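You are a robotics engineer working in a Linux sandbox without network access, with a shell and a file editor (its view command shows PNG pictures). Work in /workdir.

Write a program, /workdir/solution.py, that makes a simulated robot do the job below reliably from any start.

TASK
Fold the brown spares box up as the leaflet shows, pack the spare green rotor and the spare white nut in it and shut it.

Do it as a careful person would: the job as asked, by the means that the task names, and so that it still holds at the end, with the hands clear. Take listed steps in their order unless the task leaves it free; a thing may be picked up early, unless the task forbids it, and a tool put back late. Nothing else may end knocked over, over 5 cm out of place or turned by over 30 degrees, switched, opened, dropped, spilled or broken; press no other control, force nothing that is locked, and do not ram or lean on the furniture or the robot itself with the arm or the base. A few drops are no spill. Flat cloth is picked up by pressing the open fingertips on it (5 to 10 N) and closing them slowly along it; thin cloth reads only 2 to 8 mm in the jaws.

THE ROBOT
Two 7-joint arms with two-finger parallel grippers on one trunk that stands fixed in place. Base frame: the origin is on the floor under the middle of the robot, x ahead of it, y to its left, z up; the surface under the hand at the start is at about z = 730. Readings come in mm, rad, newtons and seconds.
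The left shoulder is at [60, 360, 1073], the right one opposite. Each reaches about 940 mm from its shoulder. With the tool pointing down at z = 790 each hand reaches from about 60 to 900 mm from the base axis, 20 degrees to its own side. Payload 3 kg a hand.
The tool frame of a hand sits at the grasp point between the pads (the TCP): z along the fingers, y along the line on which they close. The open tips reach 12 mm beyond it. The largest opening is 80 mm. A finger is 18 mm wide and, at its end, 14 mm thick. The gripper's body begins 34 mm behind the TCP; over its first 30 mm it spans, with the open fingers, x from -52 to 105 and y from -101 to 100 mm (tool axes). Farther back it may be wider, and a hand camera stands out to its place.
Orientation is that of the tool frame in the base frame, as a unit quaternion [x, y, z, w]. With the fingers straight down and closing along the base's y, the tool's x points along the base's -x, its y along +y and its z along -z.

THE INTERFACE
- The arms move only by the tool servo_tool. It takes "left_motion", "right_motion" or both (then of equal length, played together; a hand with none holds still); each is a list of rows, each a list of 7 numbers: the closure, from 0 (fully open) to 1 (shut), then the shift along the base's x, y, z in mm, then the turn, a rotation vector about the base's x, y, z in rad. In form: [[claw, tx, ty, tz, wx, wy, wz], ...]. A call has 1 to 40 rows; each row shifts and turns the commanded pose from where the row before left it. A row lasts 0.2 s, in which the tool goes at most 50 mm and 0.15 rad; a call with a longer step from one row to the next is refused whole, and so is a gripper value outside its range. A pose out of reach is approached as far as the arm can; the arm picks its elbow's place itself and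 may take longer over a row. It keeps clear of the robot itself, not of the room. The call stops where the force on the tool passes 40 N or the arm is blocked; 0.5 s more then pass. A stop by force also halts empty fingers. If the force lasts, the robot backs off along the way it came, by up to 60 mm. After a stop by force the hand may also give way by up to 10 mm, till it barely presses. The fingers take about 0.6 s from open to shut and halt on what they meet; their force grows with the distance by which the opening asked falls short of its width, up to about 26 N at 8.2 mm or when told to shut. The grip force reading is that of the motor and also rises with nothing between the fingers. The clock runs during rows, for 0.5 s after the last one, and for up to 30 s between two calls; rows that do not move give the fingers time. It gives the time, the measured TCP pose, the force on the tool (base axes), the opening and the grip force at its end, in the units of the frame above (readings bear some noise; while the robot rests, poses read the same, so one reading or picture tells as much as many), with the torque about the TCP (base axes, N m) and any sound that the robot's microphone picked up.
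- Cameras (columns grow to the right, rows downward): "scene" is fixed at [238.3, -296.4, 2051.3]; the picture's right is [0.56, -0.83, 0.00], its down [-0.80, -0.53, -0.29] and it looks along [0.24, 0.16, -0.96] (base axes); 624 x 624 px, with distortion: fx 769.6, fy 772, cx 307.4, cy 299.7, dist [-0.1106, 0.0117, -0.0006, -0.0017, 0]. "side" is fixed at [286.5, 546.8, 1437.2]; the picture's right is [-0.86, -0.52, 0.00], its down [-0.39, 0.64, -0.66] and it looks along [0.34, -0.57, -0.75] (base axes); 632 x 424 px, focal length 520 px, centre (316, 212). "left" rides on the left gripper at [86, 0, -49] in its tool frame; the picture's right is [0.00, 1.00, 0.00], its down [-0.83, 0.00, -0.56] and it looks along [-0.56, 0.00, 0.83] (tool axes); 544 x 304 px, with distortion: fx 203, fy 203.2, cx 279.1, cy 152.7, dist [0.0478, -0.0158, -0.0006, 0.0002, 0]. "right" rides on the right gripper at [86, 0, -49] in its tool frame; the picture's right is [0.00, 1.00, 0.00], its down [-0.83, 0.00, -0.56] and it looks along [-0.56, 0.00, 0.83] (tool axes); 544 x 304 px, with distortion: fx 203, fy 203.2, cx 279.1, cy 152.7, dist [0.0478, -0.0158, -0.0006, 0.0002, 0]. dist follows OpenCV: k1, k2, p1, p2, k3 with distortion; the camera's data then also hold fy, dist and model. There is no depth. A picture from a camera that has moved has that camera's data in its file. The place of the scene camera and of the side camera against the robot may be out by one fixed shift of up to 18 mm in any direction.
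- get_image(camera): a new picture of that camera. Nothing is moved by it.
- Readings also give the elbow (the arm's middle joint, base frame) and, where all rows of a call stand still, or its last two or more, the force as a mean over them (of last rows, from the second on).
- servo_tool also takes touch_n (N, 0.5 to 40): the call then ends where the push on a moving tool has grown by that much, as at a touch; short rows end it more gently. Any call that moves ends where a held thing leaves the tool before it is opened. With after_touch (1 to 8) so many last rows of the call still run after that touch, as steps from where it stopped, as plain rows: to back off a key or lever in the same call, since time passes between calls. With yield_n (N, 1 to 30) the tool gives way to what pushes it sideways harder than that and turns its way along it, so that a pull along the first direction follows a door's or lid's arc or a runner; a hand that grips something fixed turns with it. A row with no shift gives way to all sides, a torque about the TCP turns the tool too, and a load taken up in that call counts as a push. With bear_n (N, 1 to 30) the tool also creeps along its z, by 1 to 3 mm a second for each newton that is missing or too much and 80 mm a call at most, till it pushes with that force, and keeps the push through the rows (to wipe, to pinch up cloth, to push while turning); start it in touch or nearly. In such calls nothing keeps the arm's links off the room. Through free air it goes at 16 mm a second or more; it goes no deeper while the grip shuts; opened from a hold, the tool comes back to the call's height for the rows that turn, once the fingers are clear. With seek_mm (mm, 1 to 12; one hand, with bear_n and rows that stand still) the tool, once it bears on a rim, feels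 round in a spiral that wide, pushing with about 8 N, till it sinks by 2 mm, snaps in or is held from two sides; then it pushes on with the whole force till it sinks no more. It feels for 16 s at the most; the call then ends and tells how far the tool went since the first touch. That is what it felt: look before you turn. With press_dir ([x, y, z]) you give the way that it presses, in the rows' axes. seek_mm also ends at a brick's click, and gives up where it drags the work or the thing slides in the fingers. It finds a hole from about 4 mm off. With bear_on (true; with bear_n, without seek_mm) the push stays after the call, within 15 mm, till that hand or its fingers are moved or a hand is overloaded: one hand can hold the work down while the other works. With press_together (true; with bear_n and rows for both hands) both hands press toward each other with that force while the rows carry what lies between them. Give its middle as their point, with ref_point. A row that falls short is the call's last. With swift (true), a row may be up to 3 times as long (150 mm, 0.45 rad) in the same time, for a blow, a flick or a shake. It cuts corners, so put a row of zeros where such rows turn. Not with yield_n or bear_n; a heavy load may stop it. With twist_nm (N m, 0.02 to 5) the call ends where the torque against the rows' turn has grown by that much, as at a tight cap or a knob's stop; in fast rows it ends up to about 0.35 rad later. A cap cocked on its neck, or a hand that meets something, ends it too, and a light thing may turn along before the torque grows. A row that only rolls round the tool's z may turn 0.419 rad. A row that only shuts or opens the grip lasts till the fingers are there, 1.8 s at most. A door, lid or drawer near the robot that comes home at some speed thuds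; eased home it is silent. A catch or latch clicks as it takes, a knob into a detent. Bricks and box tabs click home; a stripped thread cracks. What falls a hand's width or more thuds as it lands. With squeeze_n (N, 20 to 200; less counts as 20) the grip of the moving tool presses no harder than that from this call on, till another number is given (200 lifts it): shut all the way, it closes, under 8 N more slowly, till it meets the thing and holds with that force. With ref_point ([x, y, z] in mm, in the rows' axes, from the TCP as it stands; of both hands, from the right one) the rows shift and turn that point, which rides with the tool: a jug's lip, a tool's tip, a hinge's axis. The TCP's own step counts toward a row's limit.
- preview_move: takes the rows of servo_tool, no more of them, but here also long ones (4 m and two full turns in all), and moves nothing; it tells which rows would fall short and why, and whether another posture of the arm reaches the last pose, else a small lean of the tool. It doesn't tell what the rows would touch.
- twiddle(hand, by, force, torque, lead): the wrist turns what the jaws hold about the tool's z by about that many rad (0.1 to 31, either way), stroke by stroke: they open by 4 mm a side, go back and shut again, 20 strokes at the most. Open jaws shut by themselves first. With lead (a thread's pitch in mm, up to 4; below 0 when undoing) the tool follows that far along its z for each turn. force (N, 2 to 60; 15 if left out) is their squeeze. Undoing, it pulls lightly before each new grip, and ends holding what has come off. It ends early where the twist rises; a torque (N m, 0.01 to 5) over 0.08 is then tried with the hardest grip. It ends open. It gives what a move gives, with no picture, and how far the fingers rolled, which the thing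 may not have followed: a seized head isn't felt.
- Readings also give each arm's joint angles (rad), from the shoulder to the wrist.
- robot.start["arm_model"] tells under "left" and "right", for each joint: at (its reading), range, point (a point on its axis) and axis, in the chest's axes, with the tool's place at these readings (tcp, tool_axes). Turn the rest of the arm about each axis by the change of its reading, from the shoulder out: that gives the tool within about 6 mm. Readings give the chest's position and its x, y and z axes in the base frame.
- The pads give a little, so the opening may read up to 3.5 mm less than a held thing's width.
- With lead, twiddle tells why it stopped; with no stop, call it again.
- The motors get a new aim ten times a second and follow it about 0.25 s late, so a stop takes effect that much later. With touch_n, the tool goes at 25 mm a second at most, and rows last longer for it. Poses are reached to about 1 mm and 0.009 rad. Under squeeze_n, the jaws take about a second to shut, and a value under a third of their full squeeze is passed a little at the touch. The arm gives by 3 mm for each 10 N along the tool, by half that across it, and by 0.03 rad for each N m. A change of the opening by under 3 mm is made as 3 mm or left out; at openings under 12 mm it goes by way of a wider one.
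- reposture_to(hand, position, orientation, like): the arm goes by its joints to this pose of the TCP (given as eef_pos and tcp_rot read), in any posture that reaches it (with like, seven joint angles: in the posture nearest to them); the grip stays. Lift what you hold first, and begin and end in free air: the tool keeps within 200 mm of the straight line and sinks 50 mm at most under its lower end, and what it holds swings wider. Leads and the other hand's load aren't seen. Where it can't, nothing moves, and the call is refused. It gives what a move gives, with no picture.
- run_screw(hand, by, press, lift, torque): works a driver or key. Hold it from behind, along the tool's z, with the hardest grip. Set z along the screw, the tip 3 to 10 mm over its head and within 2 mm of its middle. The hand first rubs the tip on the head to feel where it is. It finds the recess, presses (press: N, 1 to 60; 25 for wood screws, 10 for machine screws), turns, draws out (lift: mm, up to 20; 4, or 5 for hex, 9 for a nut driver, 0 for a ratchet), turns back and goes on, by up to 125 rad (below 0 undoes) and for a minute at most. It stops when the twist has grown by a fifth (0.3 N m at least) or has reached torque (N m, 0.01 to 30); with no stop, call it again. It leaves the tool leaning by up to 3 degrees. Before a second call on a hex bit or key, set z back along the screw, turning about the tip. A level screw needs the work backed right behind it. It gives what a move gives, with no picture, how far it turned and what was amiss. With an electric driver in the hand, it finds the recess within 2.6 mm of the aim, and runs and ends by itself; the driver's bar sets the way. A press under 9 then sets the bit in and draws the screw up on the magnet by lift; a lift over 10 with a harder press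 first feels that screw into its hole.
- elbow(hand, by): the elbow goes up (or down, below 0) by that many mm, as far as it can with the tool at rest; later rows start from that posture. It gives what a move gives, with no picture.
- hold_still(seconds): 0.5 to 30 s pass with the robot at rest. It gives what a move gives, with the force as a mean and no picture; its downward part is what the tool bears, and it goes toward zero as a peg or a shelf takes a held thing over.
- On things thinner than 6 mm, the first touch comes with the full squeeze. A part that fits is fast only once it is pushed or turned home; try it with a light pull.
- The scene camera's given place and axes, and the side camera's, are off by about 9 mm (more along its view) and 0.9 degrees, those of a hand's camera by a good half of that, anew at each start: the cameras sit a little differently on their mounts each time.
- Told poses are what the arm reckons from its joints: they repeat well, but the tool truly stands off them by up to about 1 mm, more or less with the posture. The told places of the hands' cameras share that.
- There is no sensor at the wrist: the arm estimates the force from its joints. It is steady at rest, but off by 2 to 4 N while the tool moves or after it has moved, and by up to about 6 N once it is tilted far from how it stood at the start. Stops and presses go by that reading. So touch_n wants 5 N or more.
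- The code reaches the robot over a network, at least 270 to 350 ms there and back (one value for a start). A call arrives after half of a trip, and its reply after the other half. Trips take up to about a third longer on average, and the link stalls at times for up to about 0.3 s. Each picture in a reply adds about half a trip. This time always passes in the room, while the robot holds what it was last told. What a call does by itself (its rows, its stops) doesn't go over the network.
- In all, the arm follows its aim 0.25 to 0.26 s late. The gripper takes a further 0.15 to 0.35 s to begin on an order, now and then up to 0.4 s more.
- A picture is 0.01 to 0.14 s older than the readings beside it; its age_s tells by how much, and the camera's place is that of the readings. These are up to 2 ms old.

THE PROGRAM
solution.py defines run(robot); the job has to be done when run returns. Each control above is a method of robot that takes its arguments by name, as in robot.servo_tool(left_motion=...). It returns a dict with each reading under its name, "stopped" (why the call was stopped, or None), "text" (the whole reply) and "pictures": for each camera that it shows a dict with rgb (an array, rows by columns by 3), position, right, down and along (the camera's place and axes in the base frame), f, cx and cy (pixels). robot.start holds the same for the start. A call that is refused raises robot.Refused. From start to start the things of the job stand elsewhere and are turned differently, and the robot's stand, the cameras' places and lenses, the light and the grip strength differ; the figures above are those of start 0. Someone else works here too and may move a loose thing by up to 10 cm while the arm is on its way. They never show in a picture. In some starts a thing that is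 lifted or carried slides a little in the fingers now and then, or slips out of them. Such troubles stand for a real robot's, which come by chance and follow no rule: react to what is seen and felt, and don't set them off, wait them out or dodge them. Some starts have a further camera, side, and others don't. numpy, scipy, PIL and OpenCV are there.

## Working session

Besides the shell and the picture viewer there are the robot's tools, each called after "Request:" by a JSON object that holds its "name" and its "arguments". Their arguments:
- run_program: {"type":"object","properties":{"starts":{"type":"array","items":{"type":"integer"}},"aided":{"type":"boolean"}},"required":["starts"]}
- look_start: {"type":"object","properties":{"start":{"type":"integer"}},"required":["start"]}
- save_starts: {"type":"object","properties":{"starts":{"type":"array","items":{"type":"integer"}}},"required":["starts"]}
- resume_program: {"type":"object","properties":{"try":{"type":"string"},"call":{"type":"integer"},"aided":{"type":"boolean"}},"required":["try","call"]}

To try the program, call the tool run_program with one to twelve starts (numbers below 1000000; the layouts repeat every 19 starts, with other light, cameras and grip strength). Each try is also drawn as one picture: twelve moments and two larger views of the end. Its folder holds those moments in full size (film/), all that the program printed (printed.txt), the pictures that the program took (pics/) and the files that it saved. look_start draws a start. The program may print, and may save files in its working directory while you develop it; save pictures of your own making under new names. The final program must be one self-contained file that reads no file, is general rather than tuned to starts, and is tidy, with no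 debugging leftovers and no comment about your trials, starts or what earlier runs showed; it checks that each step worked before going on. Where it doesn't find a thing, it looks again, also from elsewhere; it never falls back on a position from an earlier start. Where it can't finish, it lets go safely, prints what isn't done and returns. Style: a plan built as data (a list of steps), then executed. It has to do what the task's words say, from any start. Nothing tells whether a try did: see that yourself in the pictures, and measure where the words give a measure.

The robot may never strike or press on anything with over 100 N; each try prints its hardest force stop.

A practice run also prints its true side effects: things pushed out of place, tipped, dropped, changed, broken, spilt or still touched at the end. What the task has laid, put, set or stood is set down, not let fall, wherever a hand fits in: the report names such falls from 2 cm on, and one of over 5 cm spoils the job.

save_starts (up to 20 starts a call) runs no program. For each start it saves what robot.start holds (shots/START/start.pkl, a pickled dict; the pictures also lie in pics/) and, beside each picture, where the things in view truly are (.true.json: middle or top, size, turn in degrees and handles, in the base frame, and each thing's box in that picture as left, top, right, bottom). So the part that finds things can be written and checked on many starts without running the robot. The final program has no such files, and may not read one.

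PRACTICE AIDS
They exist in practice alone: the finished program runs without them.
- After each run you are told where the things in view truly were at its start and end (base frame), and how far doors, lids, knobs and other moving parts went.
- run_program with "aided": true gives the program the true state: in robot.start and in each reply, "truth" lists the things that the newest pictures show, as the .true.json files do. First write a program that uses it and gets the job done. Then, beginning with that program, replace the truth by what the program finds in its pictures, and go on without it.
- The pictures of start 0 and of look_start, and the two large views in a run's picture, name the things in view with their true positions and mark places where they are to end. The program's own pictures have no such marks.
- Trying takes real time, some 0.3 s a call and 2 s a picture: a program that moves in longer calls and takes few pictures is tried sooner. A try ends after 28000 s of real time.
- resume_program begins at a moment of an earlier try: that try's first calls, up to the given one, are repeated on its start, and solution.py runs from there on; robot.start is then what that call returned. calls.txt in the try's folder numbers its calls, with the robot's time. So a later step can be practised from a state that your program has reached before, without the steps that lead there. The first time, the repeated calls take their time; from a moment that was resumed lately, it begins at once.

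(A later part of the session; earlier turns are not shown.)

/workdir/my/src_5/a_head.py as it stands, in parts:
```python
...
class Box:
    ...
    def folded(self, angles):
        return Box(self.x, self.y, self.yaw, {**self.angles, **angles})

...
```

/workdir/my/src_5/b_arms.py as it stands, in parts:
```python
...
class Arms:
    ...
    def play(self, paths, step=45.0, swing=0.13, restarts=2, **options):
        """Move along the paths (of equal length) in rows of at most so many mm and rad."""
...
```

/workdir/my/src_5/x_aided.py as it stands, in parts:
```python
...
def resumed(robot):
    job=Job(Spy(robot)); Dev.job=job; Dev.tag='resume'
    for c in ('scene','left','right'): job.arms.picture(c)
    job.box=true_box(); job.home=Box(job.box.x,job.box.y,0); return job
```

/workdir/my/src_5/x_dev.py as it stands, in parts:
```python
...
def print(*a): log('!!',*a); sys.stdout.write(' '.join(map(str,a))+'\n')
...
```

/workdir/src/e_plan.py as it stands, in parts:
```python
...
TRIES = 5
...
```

View /workdir/my/leafs.png

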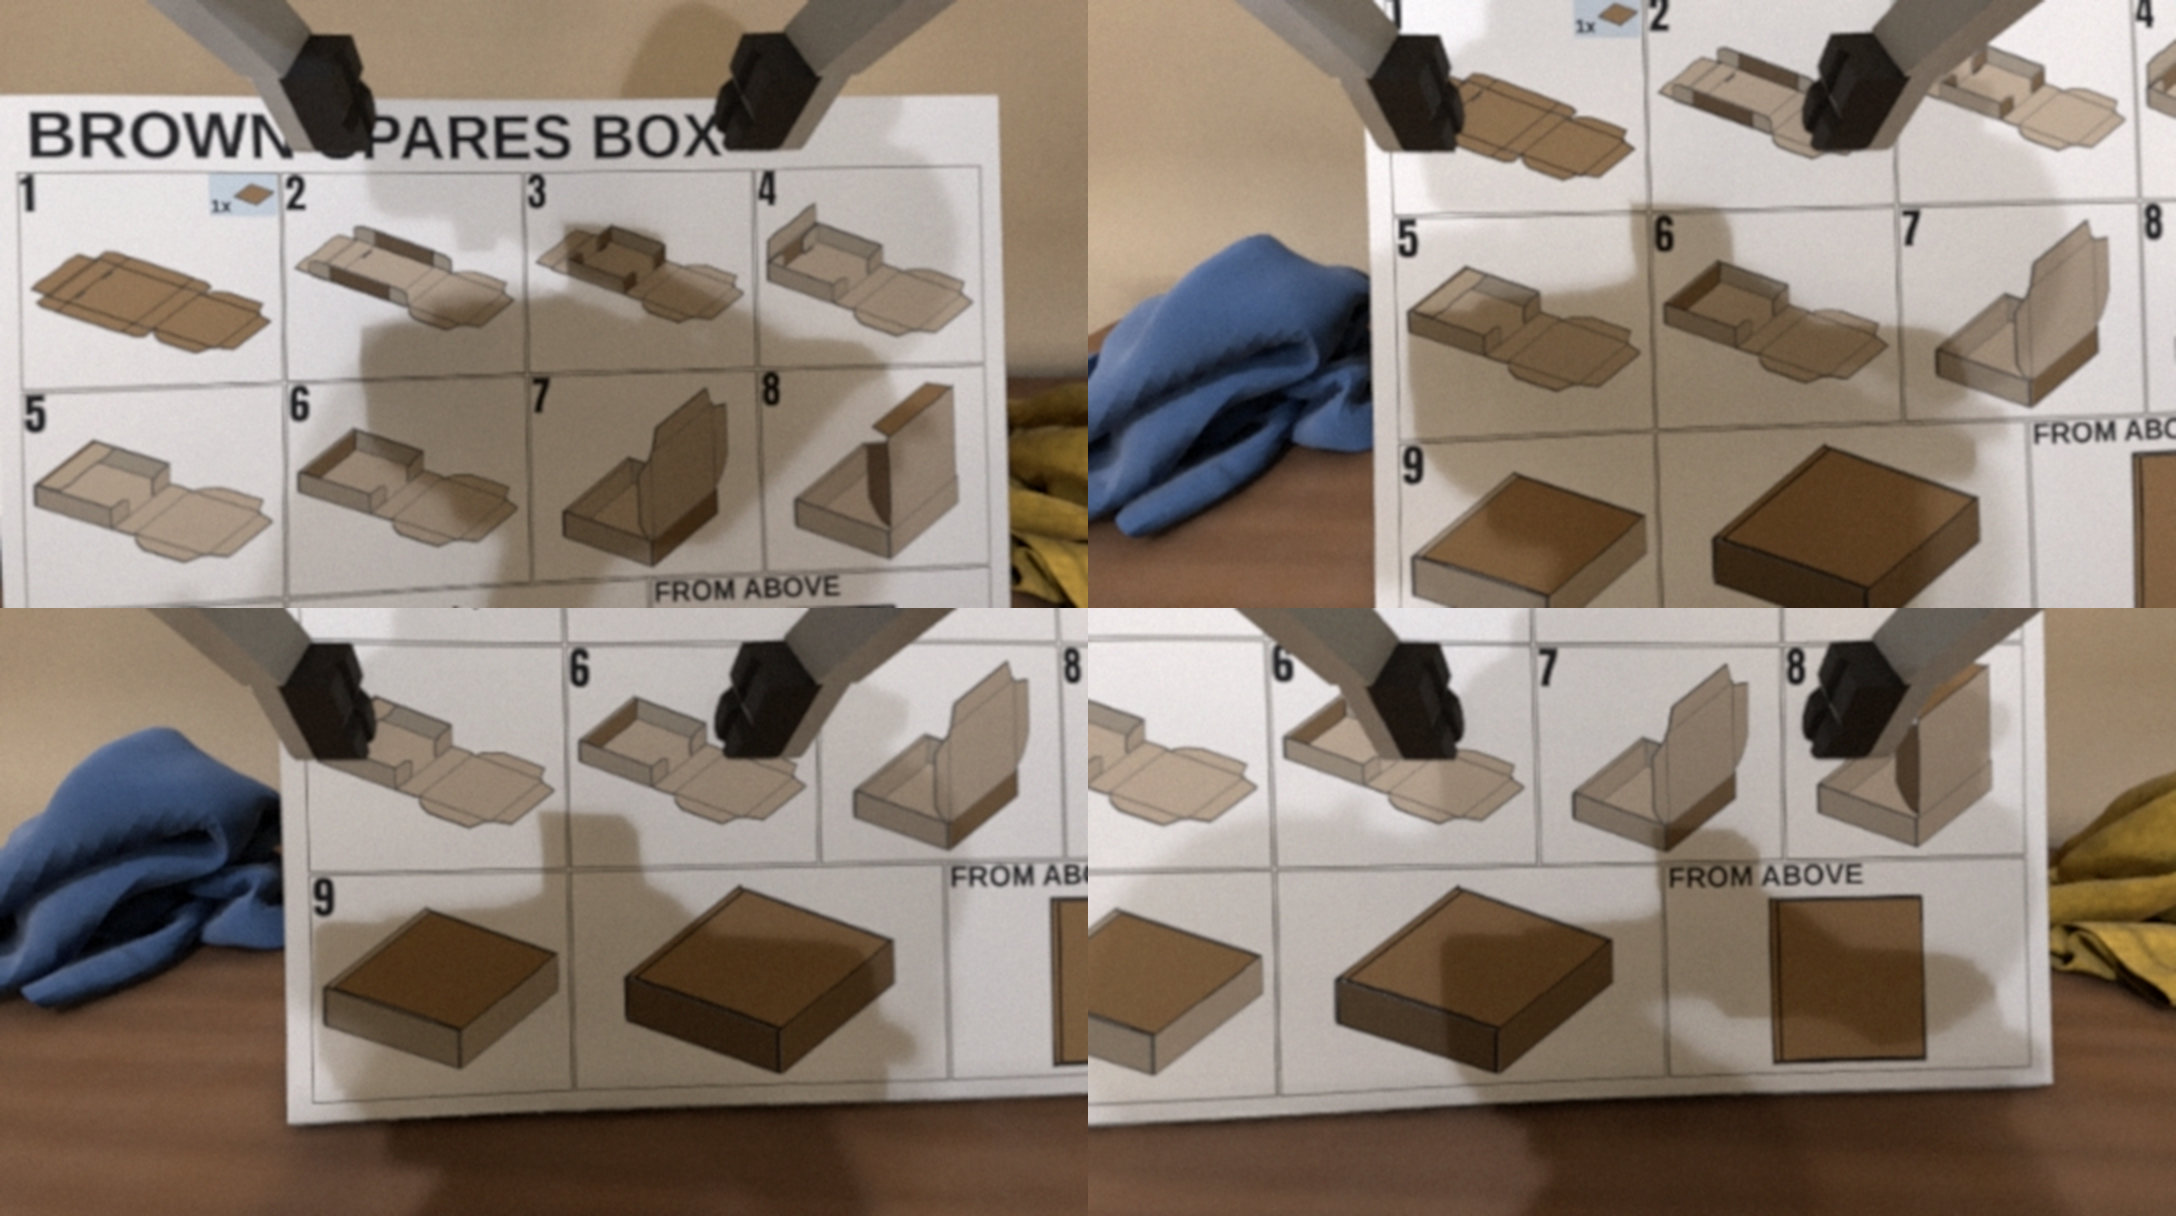

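```bash
cd /workdir; cat src/c_vision.py; diff my/src_5/d_steps.py src/d_steps.py | grep '^<' | head -60
```

```text
# ----------------------------------------------------------------------------------------------- the eyes

class View:
    """A hand camera's picture. Colours are log ratios against the card's own, so that light and cast drop out."""

    def __init__(self, picture, mount, card_colour=(0, 0)):
        self.picture, self.mount = picture, mount
        self.axes = np.array([picture['right'], picture['down'], picture['along']], float)
        red, self.shade, blue = cv2.split(np.log(cv2.GaussianBlur(picture['rgb'].astype('f4'), (0, 0), 0.8) + 2))
        self.red, self.yellow = (cv2.GaussianBlur(ratio, (0, 0), 1.0) - float(card)
                                 for ratio, card in zip((red - self.shade, self.shade - blue), card_colour))
        rows, columns = np.indices(red.shape)
        fingers = (rows > picture['cy'] + 0.2 * picture['f']) & (abs(columns - picture['cx']) > 0.3 * picture['f'])
        self.clear = (~fingers).astype('f4')
        self.brown = ((self.red > -0.06) & (self.yellow < 0.5)).astype('f4')
        self.card = self.brown * (self.yellow > -0.08) * np.clip(1.3 - (self.red - 0.53 * self.yellow) / 0.07, 0, 1)
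        self.evidence = (2 * self.card - 1) * self.clear

    @property
    def eye(self):
        return self.picture['position'] + self.mount[:3] @ self.axes

    def project(self, points, mount=None):
        mount = self.mount if mount is None else mount
        local = ((points - self.picture['position']) @ self.axes.T - mount[:3]) @ cv2.Rodrigues(np.radians(mount[3:]))[0]
        x, y = (np.clip(local[..., axis] / np.maximum(local[..., 2], 1), -1.5, 1.5) for axis in (0, 1))
        k1, k2, p1, p2, k3 = self.picture.get('dist', np.zeros(5))
        r2 = x * x + y * y
        swell = 1 + r2 * (k1 + r2 * (k2 + r2 * k3))
        x, y = x * swell + 2 * p1 * x * y + p2 * (r2 + 2 * x * x), y * swell + 2 * p2 * x * y + p1 * (r2 + 2 * y * y)
        return np.stack([self.picture['cx'] + self.picture['f'] * x,
                         self.picture['cy'] + self.picture.get('fy', self.picture['f']) * y], -1)

    @staticmethod
    def read(image, pixels):
        """The image's values at a table of pixels, and 0 outside it."""
        return cv2.remap(image, pixels.astype('f4'), None, cv2.INTER_LINEAR)

    def edges(self, box, reach):
        """The box's rim in the picture, with the strength of the picture's edge at each pixel across it."""
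        pixels, ahead, outside = (self.project(box.place(RIM.point + step, self.eye)) for step in (0, RIM.along, RIM.out))
        normals = (ahead - pixels) @ [[0, 1], [-1, 0]]
        lengths = np.linalg.norm(normals, axis=1) + 1e-9
        normals *= (np.sign(np.sum(normals * (outside - pixels), 1)) / lengths)[:, None]
        across = pixels[:, None] + normals[:, None] * np.arange(-reach - 1, reach + 2)[:, None]
        shade, card = self.read(self.shade, across), self.read(self.card, across)
        strength = abs(shade[:, 2:] - shade[:, :-2]) / 0.3 + np.maximum(0, card[:, :-2] - card[:, 2:])
        seen = box.shows(self.eye) * (self.read(self.clear, across).min(1) > 0.99)
        return Edges(pixels, normals, seen * lengths, strength)

    def card_covered(self, box):
        """The pixels of card that the box covers, less those of anything else."""
        covered = np.zeros(self.card.shape, 'u1')
        for panel, spin, shift in zip(PANELS.values(), *box.frames()):
            corners = self.project(np.array(panel.outline) @ spin[:, :2].T + shift)
            cv2.fillPoly(covered, [np.round(8 * corners).astype('i4')], 1, shift=3)
        return float(self.evidence[covered > 0].sum())


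Edges = namedtuple('Edges', 'pixels normals weights strength')


def table_grid(xs, ys, z=TABLE_Z):
    return np.stack(np.meshgrid(xs, ys, [z], indexing='ij'), -1)[:, :, 0]


def card_colour(views):
    """The commonest warm colour in the middle of the table: card is far more even than wood."""
    grid = table_grid(np.arange(420, 660, 4), np.arange(-120, 300, 4))
    red, yellow, clear = np.concatenate(
        [[view.read(image, view.project(grid)).ravel() for image in (view.red, view.yellow, view.clear)] for view in views], 1)
    middles = np.arange(0, 0.6, 0.005)
    counts = np.histogram2d(red, yellow, 2 * [np.append(middles, 0.6) - 0.0025], weights=clear)[0]
    peak = np.unravel_index(cv2.GaussianBlur(counts, (0, 0), 1.5).argmax(), counts.shape)
    return middles[list(peak)]


def match_area(views, box):
    """Shift and turn the box, in ever finer steps, till its panels cover most card and least of all else."""
    evidence = [cv2.GaussianBlur(view.evidence, (0, 0), 2) for view in views]
    for step, count in ((16, 10), (6, 3)):
        steps, best = step * np.arange(-count, count + 1), []
        shifts = table_grid(steps, steps, 0).reshape(-1, 1, 3)
        for yaw in steps / 4:
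            points = box.moved(0, 0, yaw).place(RIM.point - 6 * RIM.out)[::3] + shifts
            scores = sum(view.read(image, view.project(points)).sum(1) for view, image in zip(views, evidence))
            best.append((scores.max(), *shifts[scores.argmax(), 0, :2], yaw))
        box = box.moved(*max(best)[1:])
    for move in 2 * ((3, 0, 0), (0, 3, 0), (0, 0, 0.7)):
        box = max((box.moved(*count * np.array(move)) for count in range(-10, 11)),
                  key=lambda trial: sum(view.card_covered(trial) for view in views))
    return box


def match_edges(views, box, reaches, mounts=()):
    """Draw the box's rim onto the nearest edges; the camera mounts given are corrected along with it."""
    def trial(view, change):
        for index, mount in enumerate(mounts):
            if mount is view.mount:
                return mount + change[3 + 6 * index:9 + 6 * index]
        return view.mount

    def misfit(change):
        moved = box.moved(*change[:3])
        gaps = [weights * np.sum((view.project(moved.place(RIM.point, view.eye), trial(view, change)) - found) * normals, 1)
                for view, (found, normals, weights) in zip(views, matches)]
        priors = [(mount + change[3 + 6 * index:9 + 6 * index]) / MOUNT_SPREAD for index, mount in enumerate(mounts)]
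        return np.concatenate([np.arctan(np.concatenate(gaps)), *priors])

    for reach in reaches:
        matches, offsets = [], np.arange(-reach, reach + 1)
        for view in views:
            pixels, normals, weights, strength = view.edges(box, reach)
            liking = (strength * (1 - 0.5 * (offsets / reach) ** 2) + 1e-6) ** 8
            near = liking * (abs(offsets - offsets[liking.argmax(1), None]) <= 1)
            found = pixels + normals * (near @ offsets / near.sum(1))[:, None]
            matches.append((found, normals, np.sqrt(weights) * np.clip(strength.max(1) - 0.2, 0, 1) * 2 / reach))
        change = least_squares(misfit, np.zeros(3 + 6 * len(mounts)), max_nfev=6).x
        box = box.moved(*change[:3])
        for index, mount in enumerate(mounts):
            mount += change[3 + 6 * index:9 + 6 * index]
    return box


MOUNT_SPREAD = np.array([3, 3, 7, 0.35, 0.35, 0.35])


def support(views, box):
    """How well the box explains the pictures: its rim lies on edges and its panels on card."""
    total = 0
    for view in views:
        edges = view.edges(box, 1)
        total += edges.weights @ (np.minimum((edges.strength * (0.7, 1, 0.7)).max(1), 1) - 0.4) + AREA * view.card_covered(box)
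    return total


AREA = 0.015


def match_folds(views, box, names, turns):
    """Try these turns on each fold in turn; a panel is also turned with the next one kept in its heading."""
    moves = [{name: 1} for name in names] + [{PANELS[name].parent: 1, name: -1} for name in names
                                             if PANELS[name].parent in names and PANELS[name].outward == PANELS[PANELS[name].parent].outward]
    for move in moves:
        trials = [(box.folded({name: box.angles[name] + sign * by for name, sign in move.items()}), abs(by)) for by in turns]
        box = max((trial for trial in trials if all(map(trial[0].possible, move))),
                  key=lambda trial: support(views, trial[0]) - 0.01 * trial[1])[0]
    return box


def fit_box(views, box, expected):
    """Fit the box from its folds as they were and as they should be now, and take the better fit."""
    fits = []
    for guess in (box, box.folded(expected))[:1 + bool(expected)]:
        guess = match_edges(views, match_area(views, guess), (8, 4))
        for turns in (range(-120, 121, 5), range(-24, 25, 4), range(-4, 5)):
            guess = match_edges(views, match_folds(views, guess, expected, turns), (3,))
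        fits.append(guess)
    return max(fits, key=lambda fit: support(views, fit))


def fit_quality(views, box):
    """The share of the rim that lies on an edge, or 0 if little of it is in view."""
    edges = [view.edges(box, 2) for view in views]
    weights, strength = (np.concatenate(part) for part in zip(*[(edge.weights, edge.strength.max(1)) for edge in edges]))
    return weights @ (strength > 0.45) / max(weights.sum(), 60)


def ring(image, radius):
    return np.array([np.roll(image, (round(radius * cos(a)), round(radius * sin(a))), (0, 1)) for a in range(0, 360, 30)])


def rotor_likeness(view, pixels):
    """A dark hole with green all round it."""
    green = view.read(((view.red < -0.15) & (view.yellow > 0.25)).astype('f4'), pixels)
    shade = view.read(view.shade, pixels)
    return cv2.GaussianBlur(ring(green, 10).min(0) * np.clip(np.median(ring(shade, 8), 0) - shade, 0, 1), (0, 0), 1.2) / 0.2


def nut_likeness(view, pixels):
    """A small colourless disc that is lighter than all round it."""
    plain = view.read(((abs(view.red + 0.16) < 0.12) & (view.yellow < -0.1)).astype('f4'), pixels)
    blue, clear = view.read(view.shade - view.yellow, pixels), view.read(view.clear, pixels)
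    inner = ring(blue, 8)
    contrast = np.clip(inner.min(0) - ring(blue, 20), 0, 0.7).mean(0)
    alone = np.clip(5 * (inner.mean(0) - ring(cv2.dilate(blue, np.ones((9, 9))), 25).max(0)), 0, 1)
    return cv2.GaussianBlur(ring(plain, 6).mean(0) * ring(clear, 20).min(0) * np.minimum(contrast, alone), (0, 0), 2) / 0.3


def spot(view, likeness, middle, reach):
    """The likeliest place within so many mm (x, y) of the middle and at its height, if it is likely at all."""
    grid = table_grid(*[np.arange(centre - half - 30, centre + half + 30) for centre, half in zip(middle, reach)], middle[2])
    scores = likeness(view, view.project(grid))[30:-30, 30:-30]
    return grid[30:-30, 30:-30].reshape(-1, 3)[scores.argmax()] if scores.max() > 1 else None


class Eyes:
    """The hand cameras, what has been learnt about their mounts and colours, and a map of what is in the way."""

    CELL, CORNER = 4, np.array([100, -500])

    def __init__(self, arms):
        self.arms = arms
        self.mounts, self.colours, self.depths = {}, {}, None

    def view(self, hand, picture=None):
        return View(picture or self.arms.picture(hand), self.mounts[hand], self.colours[hand])

    def calibrate(self, rounds, guess):
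        """The flat blank, seen by each hand from two sides, shows how each camera sits on its mount."""
        for hand in HANDS:
            self.mounts[hand] = np.zeros(6)
            self.colours[hand] = card_colour([View(pictures[hand], self.mounts[hand]) for pictures in rounds])
        views = [self.view(hand, pictures[hand]) for pictures in rounds for hand in HANDS]
        box = match_edges(views, match_area(views, guess), (10, 6, 4, 2, 2), list(self.mounts.values()))
        self.chart(views)
        return box if min(fit_quality(views[:2], box), fit_quality(views[2:], box)) > GOOD_FIT else None

    def chart(self, views):
        """How deep each place lies in something that is neither table nor card; below 0, how far clear of it."""
        grid = table_grid(*[corner + self.CELL * np.arange(320) for corner in self.CORNER])
        blocked = np.any([view.read(view.clear * (1 - view.brown), view.project(grid)) > 0.5 for view in views], 0)
        blocked = cv2.morphologyEx(blocked.astype('u1'), cv2.MORPH_OPEN, np.ones((3, 3)))
        inside, outside = (cv2.distanceTransform(image, cv2.DIST_L2, 3) for image in (blocked, 1 - blocked))
        self.depths = self.CELL * (inside - outside)

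    def crowding(self, room, box):
        """By how many mm a step would be short of room or of reach with the box here; below 0, what it has to spare."""
        cells = np.clip(np.round((box.to_base(room.points)[:, :2] - self.CORNER) / self.CELL).astype(int), 0, 319)
        overreach = max(room.nearest - box.x, box.x - 612, -35 - box.y, box.y - 120, box.x + 0.6 * box.y - 648)
        return max(self.depths[tuple(cells.T)].max(), overreach)


GOOD_FIT = 0.65
Room = namedtuple('Room', 'nearest points')


def room(nearest, *patches):
    """How near to the robot a step can be done, and the patches (u from, u to, v from, v to) it needs free."""
    return Room(nearest, np.concatenate([table_grid(np.linspace(*patch[:2], 25), np.linspace(*patch[2:], 25), 0).reshape(-1, 3)
                                         for patch in patches]))


<     def pin(self, hand, point, rotation, opening=80.0, at=(0, 0), force=24.0, tuck=0, brace=(0, 0)):
<         touching = tip(point, rotation, opening, at)
<         self.reach(hand, raised(touching, touching.position[2] + 8), tuck=tuck)
<         if not self.press(hand, touching, force, brace) or abs(self.felt(hand, at)[2] - point[2]) > 6:
<     job.reach(hand, grip._replace(opening=wide))
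<     job.go(hand, *pause(grip))
<     if not job.arms.holds(hand):
<         raise Trouble('the fingers missed the wall')
<     job.go(hand, *pause(grip._replace(opening=wide)), raised(grip._replace(opening=wide), 80), step=15)
<     job.pin('right', (-15 * s, 170, CARD), own('right', 18), 70, at=(TIP_HALF_WIDTH, 0), brace=(s, 0))
<     job.pin('right', (0, 170, CARD), own('right', 18), 70, at=(TIP_HALF_WIDTH, 0), brace=(0, 1))
< 
< 
< def raise_back_wall(job):
<     """Lead the lid up by its flap, held taut so that the back wall's crease takes the fold."""
<     def pose(wall, lid, lean, opening=0.0, back=0.0):
<         return tip((-10, *lid_chain(wall, lid, 168.6)), tool(0, lean), opening, depth=26 + back)
< 
<     def lead(*way):
<         job.go('left', *[pose(*folds) for folds in between(way, 4)], step=12, squeeze_n=20)
< 
<     def let_go(folds):
<         job.go('left', *pause(pose(*folds, 56)), pose(*folds, 56, 60), step=15)
< 
<     job.pin('right', (-96.5, -55, 49.5), own('right', 30), 0, at=(TIP_HALF_WIDTH, FINGER / 2), force=22)
<     start, trial, top, rest = (job.box.angles['back wall'], job.box.angles['lid'], 0), (28, 20, 24), (82, 14, 43), (36, 12, 28)
<     job.reach('left', pose(*start, 56), 170)
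<     job.go('left', *pause(pose(*start)), squeeze_n=20)
<     idle = job.arms.force('left')
<     lead(start, (10, 18, 10), trial)
<     if np.linalg.norm(job.arms.force('left') - idle) > 10:
<         lead(trial, (2, 12, 5))
<         let_go((2, 12, 5))
<         job.look({'lid': 8})
<         turn_ears(job, 'back', enough=180)
<         raise Trouble('a back ear was in the way')
<     lead(trial, (55, 20, 37), top)
<     lead(top, (58, 14, 35), rest)
<     let_go(rest)
```

```bash
cd /workdir; cat my/C my/G my/L my/S; ls runs | tail -30; grep -n "^==" runs/114_start44*/log.txt; grep -n "^==" runs/114_start56*/log.txt
```

```text
#!/bin/bash
# call number of the last call that ended at or before time $1 in try $2
d=$(ls -d /workdir/runs/${2:-*}* | tail -1); awk -v t=$1 '$2<=t+0.6{l=$0} END{print l}' $d/calls.txt
#!/bin/bash
# my/G try from-pattern [lines]: shortened log
d=$(ls -d /workdir/runs/$1* | tail -1)
awk -v p="$2" '$0~p{f=1} f' $d/log.txt | grep -v "reposture\|engage\|stand_back\|lift_off" | sed -E 's/_front_wall(_over)?//; s/_inner_wall//; s/stopped in row ([0-9]+) \((.)[a-z]* hand\): the force on the tool passed its limit at/STOP\1\2/; s/ [LR]:body-[A-Z]+-?[0-9]+//g' | sed -n "${3:-1,60}p" | cut -c1-${C:-160}
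#!/bin/bash
# newest log
d=$(ls -d /workdir/runs/*/ | sort | tail -${1:-1} | head -1); echo $d; tail -n ${N:-60} $d/log.txt
#!/usr/bin/env python3
# summary of the newest n runs (or those matching a pattern); only steps with something to note unless -a
import sys,glob,os,re
a=[x for x in sys.argv[1:] if x!='-a'] or ['1']
ds=sorted(glob.glob('/workdir/runs/*'),key=lambda d:(d.split('/')[-1][:3],os.path.getmtime(d)))
ds=ds[-int(a[0]):] if len(a[0])<3 else [d for d in ds if d.split('/')[-1].startswith(a[0])]
for d in ds:
    print(d.split('/')[-1]); out=[['survey']]
    for l in open(d+'/log.txt'):
        l=l.strip()
        if l.startswith('== slide'): out[-1].append(l[3:])
        elif l.startswith('=='): out.append([l[3:].replace(' the ',' ')[:18]])
        elif l.startswith('>> spot'):
            if 'None' in l: out[-1].append(l[3:])
        elif l.startswith('>>'): out[-1].append(l[3:].replace('clicks ','c').replace('at ','@'))
        elif l.startswith('!!'): out[-1].append(re.sub(r'While trying to [^:]*:','',l)[:70])
        elif l.startswith('['):
            t,w=l.split()[:2]
            m=re.search(r'stopped in row \d+ \((\w+) hand\): (?:the force on the tool passed its limit at (\d+)|(?!the force on the tool changed)(.{30}))',l)
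            if m: out[-1].append(f'{t}{w}:STOP {m[1][0]}{m[2] or m[3]}')
            for k in ('OOR','thud','leant'):
                if k in l: out[-1].append(f'{t}{w}:{k}')
    for o in out:
        if '-a' in sys.argv or len(o)>2 or o is out[-1]: print('  ',' | '.join(o)[:int(os.environ.get('C',400))])
110_start30
111_start44
111_start45
111_start46
111_start47
111_start48
111_start53
112_start44
113_start44
114_start44
114_start48
114_start54
114_start55
114_start56
115_start44
116_start54
117_start0
117_start1
117_start2
117_start3
118_start56
119_start56
120_start56
121_start56
122_start44
123_start44
124_start57
124_start58
124_start59
124_start60
6:== stand the near side up
31:== stand the far side up
32:== slide to 440,95 [-11, 27, 30, 50, 82]
63:== turn the back ears in
64:== slide to 495,90 [42, -4, -25, -5, 27]
92:== turn the front ears in
110:== roll the front wall over the ears
162:== bend the far wing up
186:== bend the near wing up
187:== slide to 535,20 [56, 38, 38, 15, -13]
222:== bend the flap up
244:== raise the back wall
260:== pack the rotor
279:== pack the nut
298:== shut the lid
6:== stand the near side up
29:== stand the far side up
30:== slide to 535,20 [-23, -38, -42, -17, -13]
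63:== turn the back ears in
81:== turn the front ears in
99:== roll the front wall over the ears
149:== bend the far wing up
172:== bend the near wing up
198:== bend the flap up
221:== raise the back wall
237:== pack the rotor
256:== pack the nut
275:== shut the lid
```

```bash
cd /workdir; sed -n 158,165p runs/114_start44*/log.txt | cut -c1-150; sed -n 146,152p runs/114_start56*/log.txt | cut -c1-150; grep -n "" runs/114_start56/calls.txt | sed -n 140,160p; cat my/S >/dev/null
```

```text
  reposture
  reposture
[366] stand_back  L 17,300,192 e 0,0,0 F -1,2,-1 R 1,-140,192 e 1,0,0 F 1,-1,0 w78.4 |
>> at 494,89 y0.1 err 0.8,-2.2,0.1 FW=87(90) WT=100(81) IW=88(98) LS=91(89) RS=90(89) LF=87(90) RF=87(90) q0.96 clicks 2
== bend the far wing up
  reposture
[378] reach  R -14,175,26 e 1,0,1 F 1,0,1 w70.4 | box=-1,2 y-0
[380] press  R -14,174,18 e 0,2,10 F -2,-2,17 w70.2 | box=0,2 y-0
  reposture
[342] stand_back  L 0,300,192 e 0,0,0 F 1,-1,-2 R 0,-140,192 e 0,0,0 F 1,0,0 w77.8 |
>> at 533,16 y-1.0 err -0.5,-1.2,0.2 FW=88(90) WT=112(81) IW=77(98) LS=90(89) RS=89(89) LF=92(90) RF=87(90) q0.97 clicks 2
== bend the far wing up
  reposture
[354] reach  R -15,175,26 e 0,0,1 F 2,1,0 w69.8 |
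[356] press  R -15,175,17 e 0,2,10 F -3,-1,16 w70.2 |
140:140 322.6 s servo_tool
141:141 324.6 s servo_tool
142:142 326.1 s servo_tool
143:143 327.1 s servo_tool
144:144 328.6 s servo_tool
145:145 332.2 s servo_tool
146:146 334.1 s servo_tool
147:147 337.6 s reposture_to
148:148 340.7 s reposture_to
149:149 342.0 s servo_tool
150:150 342.4 s get_image
151:151 342.9 s get_image
152:152 352.6 s reposture_to
153:153 354.4 s servo_tool
154:154 356.3 s servo_tool
155:155 357.4 s servo_tool
156:156 359.5 s reposture_to
157:157 362.1 s servo_tool
158:158 363.7 s servo_tool
159:159 365.5 s servo_tool
160:160 366.6 s servo_tool
```

```bash
cd /workdir; my/C 367.5 114_start44; cat > src/t.py <<'E'
def run(robot):
    job=resumed(robot,'114_start56')
    job.box=job.box.folded({'front wall':90,'wall top':90,'inner wall':90,'near side':90,'far side':90,'near front ear':90,'far front ear':90,'near back ear':90,'far back ear':90})
    job.arms.clicks=2
    global TRIES; TRIES=1
    play(job,5)
E
./B t
```

```text
164 366.6 s get_image
```

Request:
{"name": "resume_program", "arguments": {"try": "114_start56", "call": 151, "aided": true}}

```text
start 56: the program ran to its end; ended at 681 s after 145 calls; force stops 0; side effects: none; picture: runs/125_start56/film.png
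truly, at the start (base frame, mm): brown spares box middle [582.0, -29.0, 731.0], turned 32.0 degrees; spare green rotor middle [496.0, -350.0, 746.0], turned 123.0 degrees; brown spares box inside top [581.0, -27.0, 733.0], turned 32.0 degrees; spare white nut middle [592.0, -351.0, 743.0], turned 93.0 degrees; brown spares box back wall middle [521.0, 67.0, 731.0], turned to -0.0 degrees (shut 90.0, open 0.0); brown spares box left side middle [480.0, -93.0, 731.0], turned to 0.0 degrees (shut 90.0, open 0.0); brown spares box right side middle [684.0, 36.0, 731.0], turned to 0.0 degrees (shut 90.0, open 0.0); brown spares box left back ear middle [420.0, 3.0, 731.0], turned to 0.0 degrees (shut 90.0, open 0.0); brown spares box front wall middle [642.0, -125.0, 731.0], turned to -0.0 degrees (shut 90.0, open 0.0); brown spares box right back ear middle [624.0, 131.0, 731.0], turned to 0.0 degrees (shut 90.0, open 0.0); grey tray middle [530.0, -354.0, 735.0], turned 93.0 degrees; brown spares box wall top middle [657.0, -148.0, 731.0], turned to -0.0 degrees (shut 90.0, open 0.0); brown spares box lid middle [464.0, 159.0, 731.0], turned to 0.0 degrees (shut 90.0, open 0.0); brown spares box left front ear middle [541.0, -190.0, 731.0], turned to -0.0 degrees (shut 90.0, open 0.0); brown spares box right front ear middle [745.0, -62.0, 731.0], turned to -0.0 degrees (shut 90.0, open 0.0); brown spares box inner wall middle [671.0, -171.0, 731.0], turned to -0.0 degrees (shut 90.0, open 0.0)
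truly, at the end (base frame, mm): brown spares box middle [531.0, -2.0, 731.0], turned -3.0 degrees; spare green rotor middle [495.0, 2.0, 745.0], turned 160.0 degrees; brown spares box inside top [531.0, 0.0, 733.0], turned -3.0 degrees; spare white nut middle [587.0, -5.0, 742.0], turned 128.0 degrees; brown spares box wall top middle [526.0, -87.0, 780.0], turned to 75.6 degrees (shut 90.0, open 0.0); brown spares box inner wall middle [526.0, -84.0, 758.0], turned to 103.3 degrees (shut 90.0, open 0.0); brown spares box front wall middle [526.0, -91.0, 756.0], turned to 89.6 degrees (shut 90.0, open 0.0); brown spares box lid flap middle [527.0, -80.0, 753.0], turned to 87.5 degrees (shut 90.0, open 0.0); brown spares box right front ear middle [593.0, -91.0, 756.0], turned to 89.6 degrees (shut 90.0, open 0.0); brown spares box left front ear middle [459.0, -84.0, 756.0], turned to 89.6 degrees (shut 90.0, open 0.0); brown spares box lid middle [531.0, 4.0, 776.0], turned to 92.6 degrees (shut 90.0, open 0.0); brown spares box right lid wing middle [622.0, -4.0, 757.0], turned to 91.5 degrees (shut 90.0, open 0.0); brown spares box right side middle [627.0, -7.0, 756.0], turned to 89.4 degrees (shut 90.0, open 0.0); brown spares box left lid wing middle [440.0, 6.0, 757.0], turned to 91.6 degrees (shut 90.0, open 0.0); brown spares box left side middle [434.0, 4.0, 756.0], turned to 89.4 degrees (shut 90.0, open 0.0); brown spares box back wall middle [536.0, 88.0, 756.0], turned to 89.6 degrees (shut 90.0, open 0.0)
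truly, parts that move: brown spares box back wall turns from 90 (shut) to 0 (open) degrees: -0 at the start, -0.2 to 90.5 on the way, 89.6 at the end; brown spares box left side turns from 90 (shut) to 0 (open) degrees: 0 at the start, 0 to 161.5 on the way, 89.4 at the end; brown spares box right side turns from 90 (shut) to 0 (open) degrees: 0 at the start, 0 to 160.8 on the way, 89.4 at the end; brown spares box left back ear turns from 90 (shut) to 0 (open) degrees: 0 at the start, -78.9 to 169.8 on the way, 89.6 at the end; brown spares box front wall turns from 90 (shut) to 0 (open) degrees: -0 at the start, -0 to 91.5 on the way, 89.6 at the end; brown spares box right back ear turns from 90 (shut) to 0 (open) degrees: 0 at the start, -77.7 to 167.4 on the way, 89.6 at the end; brown spares box wall top turns from 90 (shut) to 0 (open) degrees: -0 at the start, -0.8 to 81.5 on the way, 75.6 at the end; brown spares box lid turns from 90 (shut) to 0 (open) degrees: 0 at the start, -1.1 to 92.6 on the way, 92.6 at the end
```

```bash
cd /workdir; C=170 my/G 125 "^== fold the back" 1,75
```

```text
== fold the back wall
[355] reach  L 0,-86,43 e 0,0,0 F 0,2,-1 w33.5 | FW=90 WT=81 IW=98 RS=89 RF=90 RB=86 LS=89 LF=90 LB=88
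[357] take_wall  L 0,-85,44 e 0,0,0 F 0,2,0 w9.4 | IW=100
[359] roll_to  L -1,-50,117 e -1,0,0 F -1,-1,-1 w9.7 | BW=14 LID=9 box=-1,12 y-0 t23
[363] roll_to  L 0,122,180 e 0,0,1 F 2,2,4 w9.4 | WT=78 IW=102 BW=83 LID=1 RB=89 box=0,88 y0 t84 L:cube-LID-11 L:cam-LID-1 L:cam-LW-1
[368] roll_to  L 0,-86,45 e 0,0,1 F 1,1,4 w9.4 | WT=77 IW=104 BW=27 LID=-1 RB=86
[371] leave_wall  L 0,-85,80 e 0,0,0 F 0,3,-2 w34.2 |
>> at 534,14 y-1.3 err 0.1,-3.2,-0.2 BW=25(27) LID=0(-1) q0.97 clicks 2
== bend the far wing up
[391] reach  R -15,161,61 e 0,0,1 F 0,0,-1 w69.8 | box=0,3 y0
[393] pin_lid  R -16,175,25 e -1,0,0 F 0,1,1 w69.8 | BW=24 box=0,9 y0 t20
[395] press  R -14,174,17 e 0,1,10 F -3,-3,18 w69.8 | box=0,11 y0 t24
[396] press  R -14,174,17 e 0,2,13 F -4,-1,23 w69.8 | box=0,11 y0 t24
[403] reach  L 124,271,21 e -1,0,0 F 0,0,1 | box=0,11 y0 t24
[413] pry  L 134,272,39 e 3,1,2 F 11,3,0 | RW=38 box=1,12 y1 t24 L:cube-RW-3
[414] pry  L 153,270,38 e -1,-1,0 F 0,-1,2 | RW=15 box=1,12 y1 t24
[416] sweep  L 152,271,21 e 0,0,0 F 2,2,1 | box=1,12 y1 t24 L:cube-RW-2
[419] sweep  L 87,270,42 e 2,0,1 F 6,-2,-1 | RW=122 box=1,12 y1 t24 L:cube-RW-5 L:cam-FL-7
[421] sweep  L 72,270,20 e 2,-1,5 F 5,-2,7 | RW=172 box=1,12 y1 t24 L:cube-RW-1
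[424] sweep  L 118,270,83 e 0,0,0 F 0,1,0 | RW=92 box=1,12 y1 t24
>> at 535,13 y-0.9 err -0.2,-2.8,-0.3 BW=26(26) LID=-1(-0) RW=89(92) q0.95 clicks 2
== bend the near wing up
[443] reach  R 15,160,62 e 0,0,0 F 0,1,0 w69.8 | box=0,3 y0
[445] pin_lid  R 14,175,25 e -1,1,0 F 1,0,0 w69.8 | BW=24 box=0,9 y0 t19
[447] press  R 13,174,17 e 2,1,10 F 2,0,15 w69.8 | box=0,12 y0 t24
[448] press  R 13,174,17 e 4,2,13 F 4,1,20 w69.8 | box=0,12 y0 t24
[455] reach  L -125,271,21 e 0,0,0 F -1,0,1 | box=0,12 y0 t24
[466] pry  L -135,271,37 e -4,0,0 F -11,2,0 | LW=34 box=-1,12 y-0 t24 L:cube-LW-3
[467] pry  L -155,270,39 e -1,0,1 F 0,-1,-1 | LW=12 box=-1,12 y-0 t24
[468] sweep  L -153,270,21 e 0,0,0 F 0,1,2 | box=-1,12 y-0 t24 L:cube-LW-3
[472] sweep  L -87,270,43 e -1,0,1 F -2,2,5 | LW=123 box=-1,12 y-0 t24 L:cube-LW-7 L:cam-FL-7
[474] sweep  L -72,270,19 e -2,0,4 F -5,3,12 | LW=172 box=-1,12 y-0 t24 L:cube-LW-2
[477] sweep  L -119,270,82 e 0,0,0 F 1,2,-1 | LW=92 box=-1,12 y-0 t24
>> at 533,12 y-1.3 err 0.1,-2.6,-0.1 BW=26(26) LID=-1(-0) LW=86(92) q0.96 clicks 2
== bend the flap up
[497] reach  R 0,160,62 e 0,0,0 F 1,0,0 w69.8 | box=0,3 y0
[499] pin_lid  R 0,174,26 e 0,0,0 F 1,1,2 w69.8 | BW=24 box=0,9 y0 t19
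[501] press  R -1,174,17 e 1,-1,10 F -2,-6,18 w70.2 | box=0,12 y0 t24
[502] press  R -1,174,17 e 2,-1,12 F -2,-8,24 w70.2 | box=0,12 y0 t24
[510] reach  L -1,338,21 e -1,0,0 F 1,1,1 | box=0,12 y0 t24 L:cube-FL-12
[521] pry  L 0,353,37 e 0,5,2 F -2,13,3 | FL=37 box=0,12 y0 t24
[522] pry  L 0,372,38 e 0,0,1 F 0,1,0 | FL=14 box=0,12 y0 t24
[526] sweep  L 0,367,21 e 0,0,0 F 0,2,0 | box=0,12 y0 t24
[529] sweep  L 0,325,44 e 0,2,0 F 2,5,-3 | FL=84 box=0,12 y0 t24 L:cube-FL-8
[530] sweep  L 1,298,38 e 1,1,1 F 1,6,0 | FL=133 box=0,12 y0 t24 L:cube-FL-9
[533] sweep  L 0,334,80 e 0,0,0 F 0,2,-1 | FL=68 box=0,12 y0 t24
>> at 533,13 y-1.3 err 0.8,-1.6,-0.2 BW=28(26) LID=-3(-0) FL=73(68) q0.95 clicks 2
== pack the rotor
>> spot rotor 500,-358 496,-350,746
>> spot rotor 500,-358 496,-350,746
[564] reach  R -25,-371,54 e -1,1,0 F 0,0,1 | box=-1,2 y0
[567] touch  R -25,-372,40 e 0,0,9 F 0,0,0 stopped in row 9 (right hand): the force on the tool changed by as much as was asked; the commanded pose now l | box=-1,2 y0
[570] pack  R -24,-372,30 e 0,0,0 F -1,0,-1 w54.0 | box=-1,2 y0
[572] pack  R -24,-372,29 e 0,0,0 F -1,0,-1 w29.2 | box=-1,2 y0
[578] pack  R -27,0,40 e 0,0,0 F 0,0,-2 w29.2 | box=-1,2 y0
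[581] touch  R -26,0,28 e 1,0,67 F 0,0,-1 w29.2 stopped in row 8 (right hand): the force on the tool changed by as much as was asked; the commanded pose now l | box=-1,2 
[583] pack  R -28,1,80 e -2,0,0 F 1,0,-1 w42.5 | box=-1,2 y0
>> at 533,13 y-1.2 err 0.9,-1.9,-0.1 q0.94 clicks 2
>> spot rotor 503,17 497,17,745
== pack the nut
>> spot nut 592,-353 592,-351,743
>> spot nut 591,-352 592,-351,743
[607] reach  R 67,-364,48 e 0,0,0 F -1,0,1 | box=-1,2 y0
[610] touch  R 67,-364,34 e 1,0,9 F 0,1,-1 stopped in row 10 (right hand): the force on the tool changed by as much as was asked; the commanded pose now  | box=-1,2 y0
[612] pack  R 65,-364,23 e -1,0,0 F -1,0,0 w50.0 | box=-1,2 y0
[615] pack  R 65,-363,24 e -1,1,0 F -1,0,0 w25.9 | box=-1,2 y0
[621] pack  R 55,1,33 e -1,1,0 F 0,0,0 w25.9 | box=-1,2 y0
[624] touch  R 55,1,23 e -1,1,67 F 0,-1,1 w25.9 stopped in row 8 (right hand): the force on the tool changed by as much as was asked; the commanded pose now l | box=-1,2 
[626] pack  R 55,1,80 e 0,-1,0 F 1,0,0 w37.8 | box=-1,2 y0
>> at 533,13 y-1.2 err 0.8,-2.1,-0.0 q0.95 clicks 2
>> spot nut 588,16 589,13,742
== shut the lid
[643] reach  R -15,-83,73 e 0,0,0 F 1,1,0 w60.1 | box=-1,2 y0
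[645] press  R -15,-83,66 e 1,1,8 F -1,2,20 w60.1 | box=-1,3 y0
[647] push_lid_over  L 29,288,68 e -1,1,-1 F 2,1,-1 w34.9 | FL=75 box=-1,3 y0
```

View /workdir/runs/125_start56/film.png

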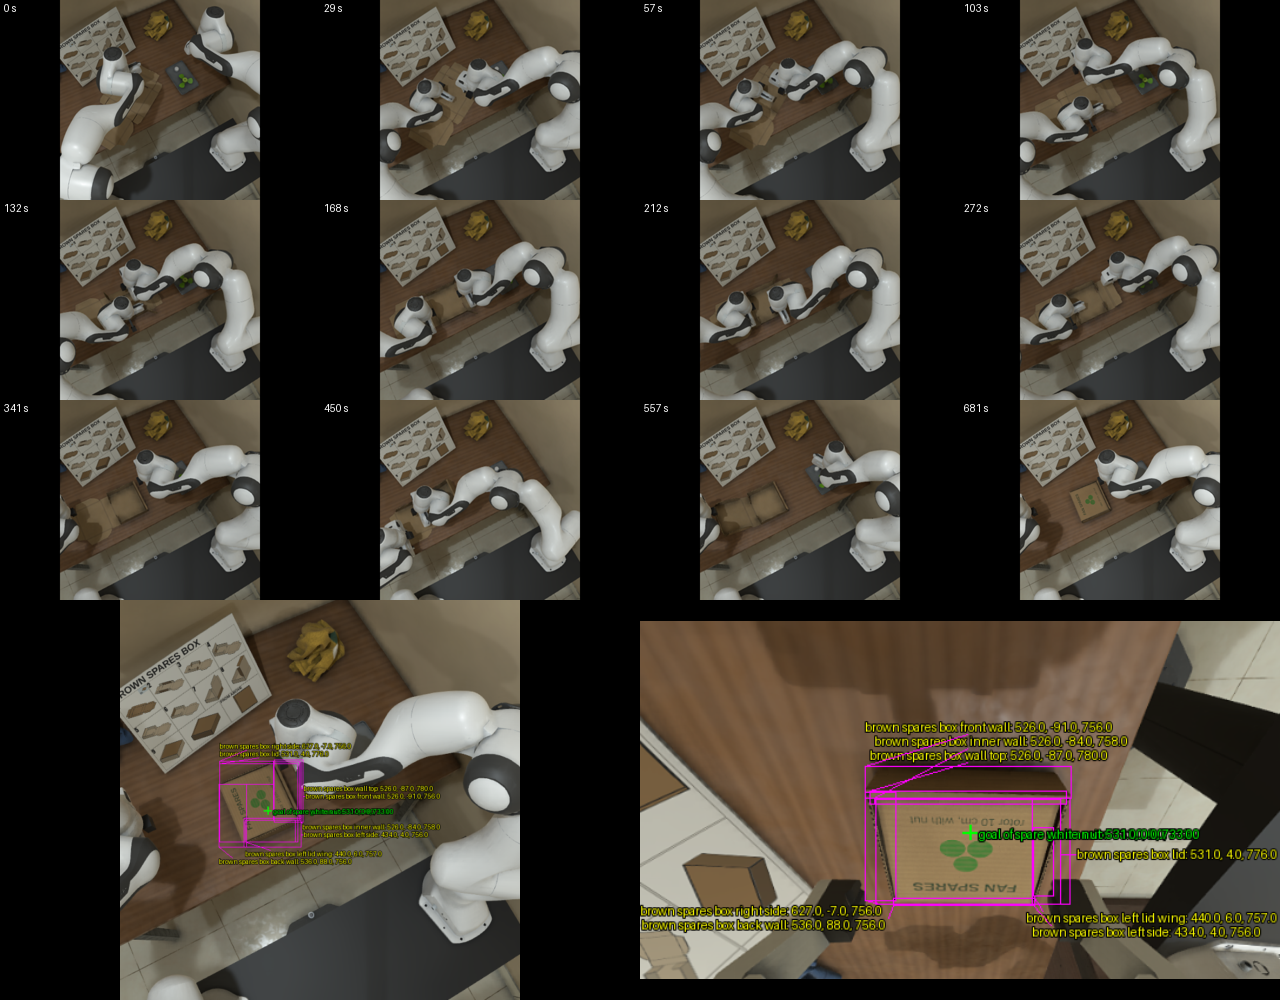

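```bash
cd /workdir; python3 - <<'E'
import pickle,numpy as np
f=open('runs/125_start56/data.pkl','rb')
while 1:
    try: r,a,w=pickle.load(f)
    except EOFError: break
    if w in('roll_to','take_wall','leave_wall') or r['left_elbow'][1]>560: print(round(r['t']),w,np.round(r['left_elbow']),np.round(r['left_eef_pos']),np.round(np.degrees(r['left_joint angles'])))
E
ls runs/125_start56 runs/125_start56/film | head -40
```

```text
357 take_wall [ 342.  283. 1218.] [532. -68. 774.] [  5.  52.  41. 103. -47.  44.  69.]
359 roll_to [ 335.  392. 1246.] [532. -33. 847.] [-21.  49.  55. 121. -41.  22.  57.]
363 roll_to [ 205.  644. 1001.] [536. 139. 910.] [-77.  98.  72. 137. -15.  29.  -7.]
368 roll_to [ 300.  226. 1249.] [533. -69. 775.] [ 24.  43.  19. 105. -23.  36.  56.]
371 leave_wall [ 288.  234. 1270.] [532. -68. 810.] [ 22.  39.  21. 106. -21.  38.  54.]
526 sweep [ 215.  616. 1204.] [541. 379. 751.] [-72.  58.  57. 131. -68.  38. -57.]
529 sweep [ 224.  602. 1218.] [540. 338. 774.] [-70.  56.  60. 133. -67.  39. -52.]
530 sweep [ 241.  592. 1215.] [540. 311. 768.] [-66.  56.  59. 133. -68.  37. -48.]
533 sweep [ 203.  603. 1238.] [540. 346. 810.] [-75.  53.  66. 135. -62.  41. -55.]
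536 lift_off [ 147.  620. 1250.] [543. 425. 854.] [-88.  52.  74. 134. -55.  48. -66.]
647 push_lid_over [ 214.  634. 1161.] [568. 300. 798.] [-74.  67.  63. 129. -37.  34. -80.]
runs/125_start56:
calls.txt
data.pkl
eyes.pkl
film
film.png
log.txt
look01.pkl
look02.pkl
look03.pkl
look04.pkl
look05.pkl
look06.pkl
look07.pkl
look08.pkl
look09.pkl
look10.pkl
look11.pkl
look12.pkl
look13.pkl
pics
printed.txt
solution.py

runs/125_start56/film:
00_0s.png
01_29s.png
02_57s.png
03_103s.png
04_132s.png
05_168s.png
06_212s.png
07_272s.png
08_341s.png
09_450s.png
10_557s.png
11_681s.png
```

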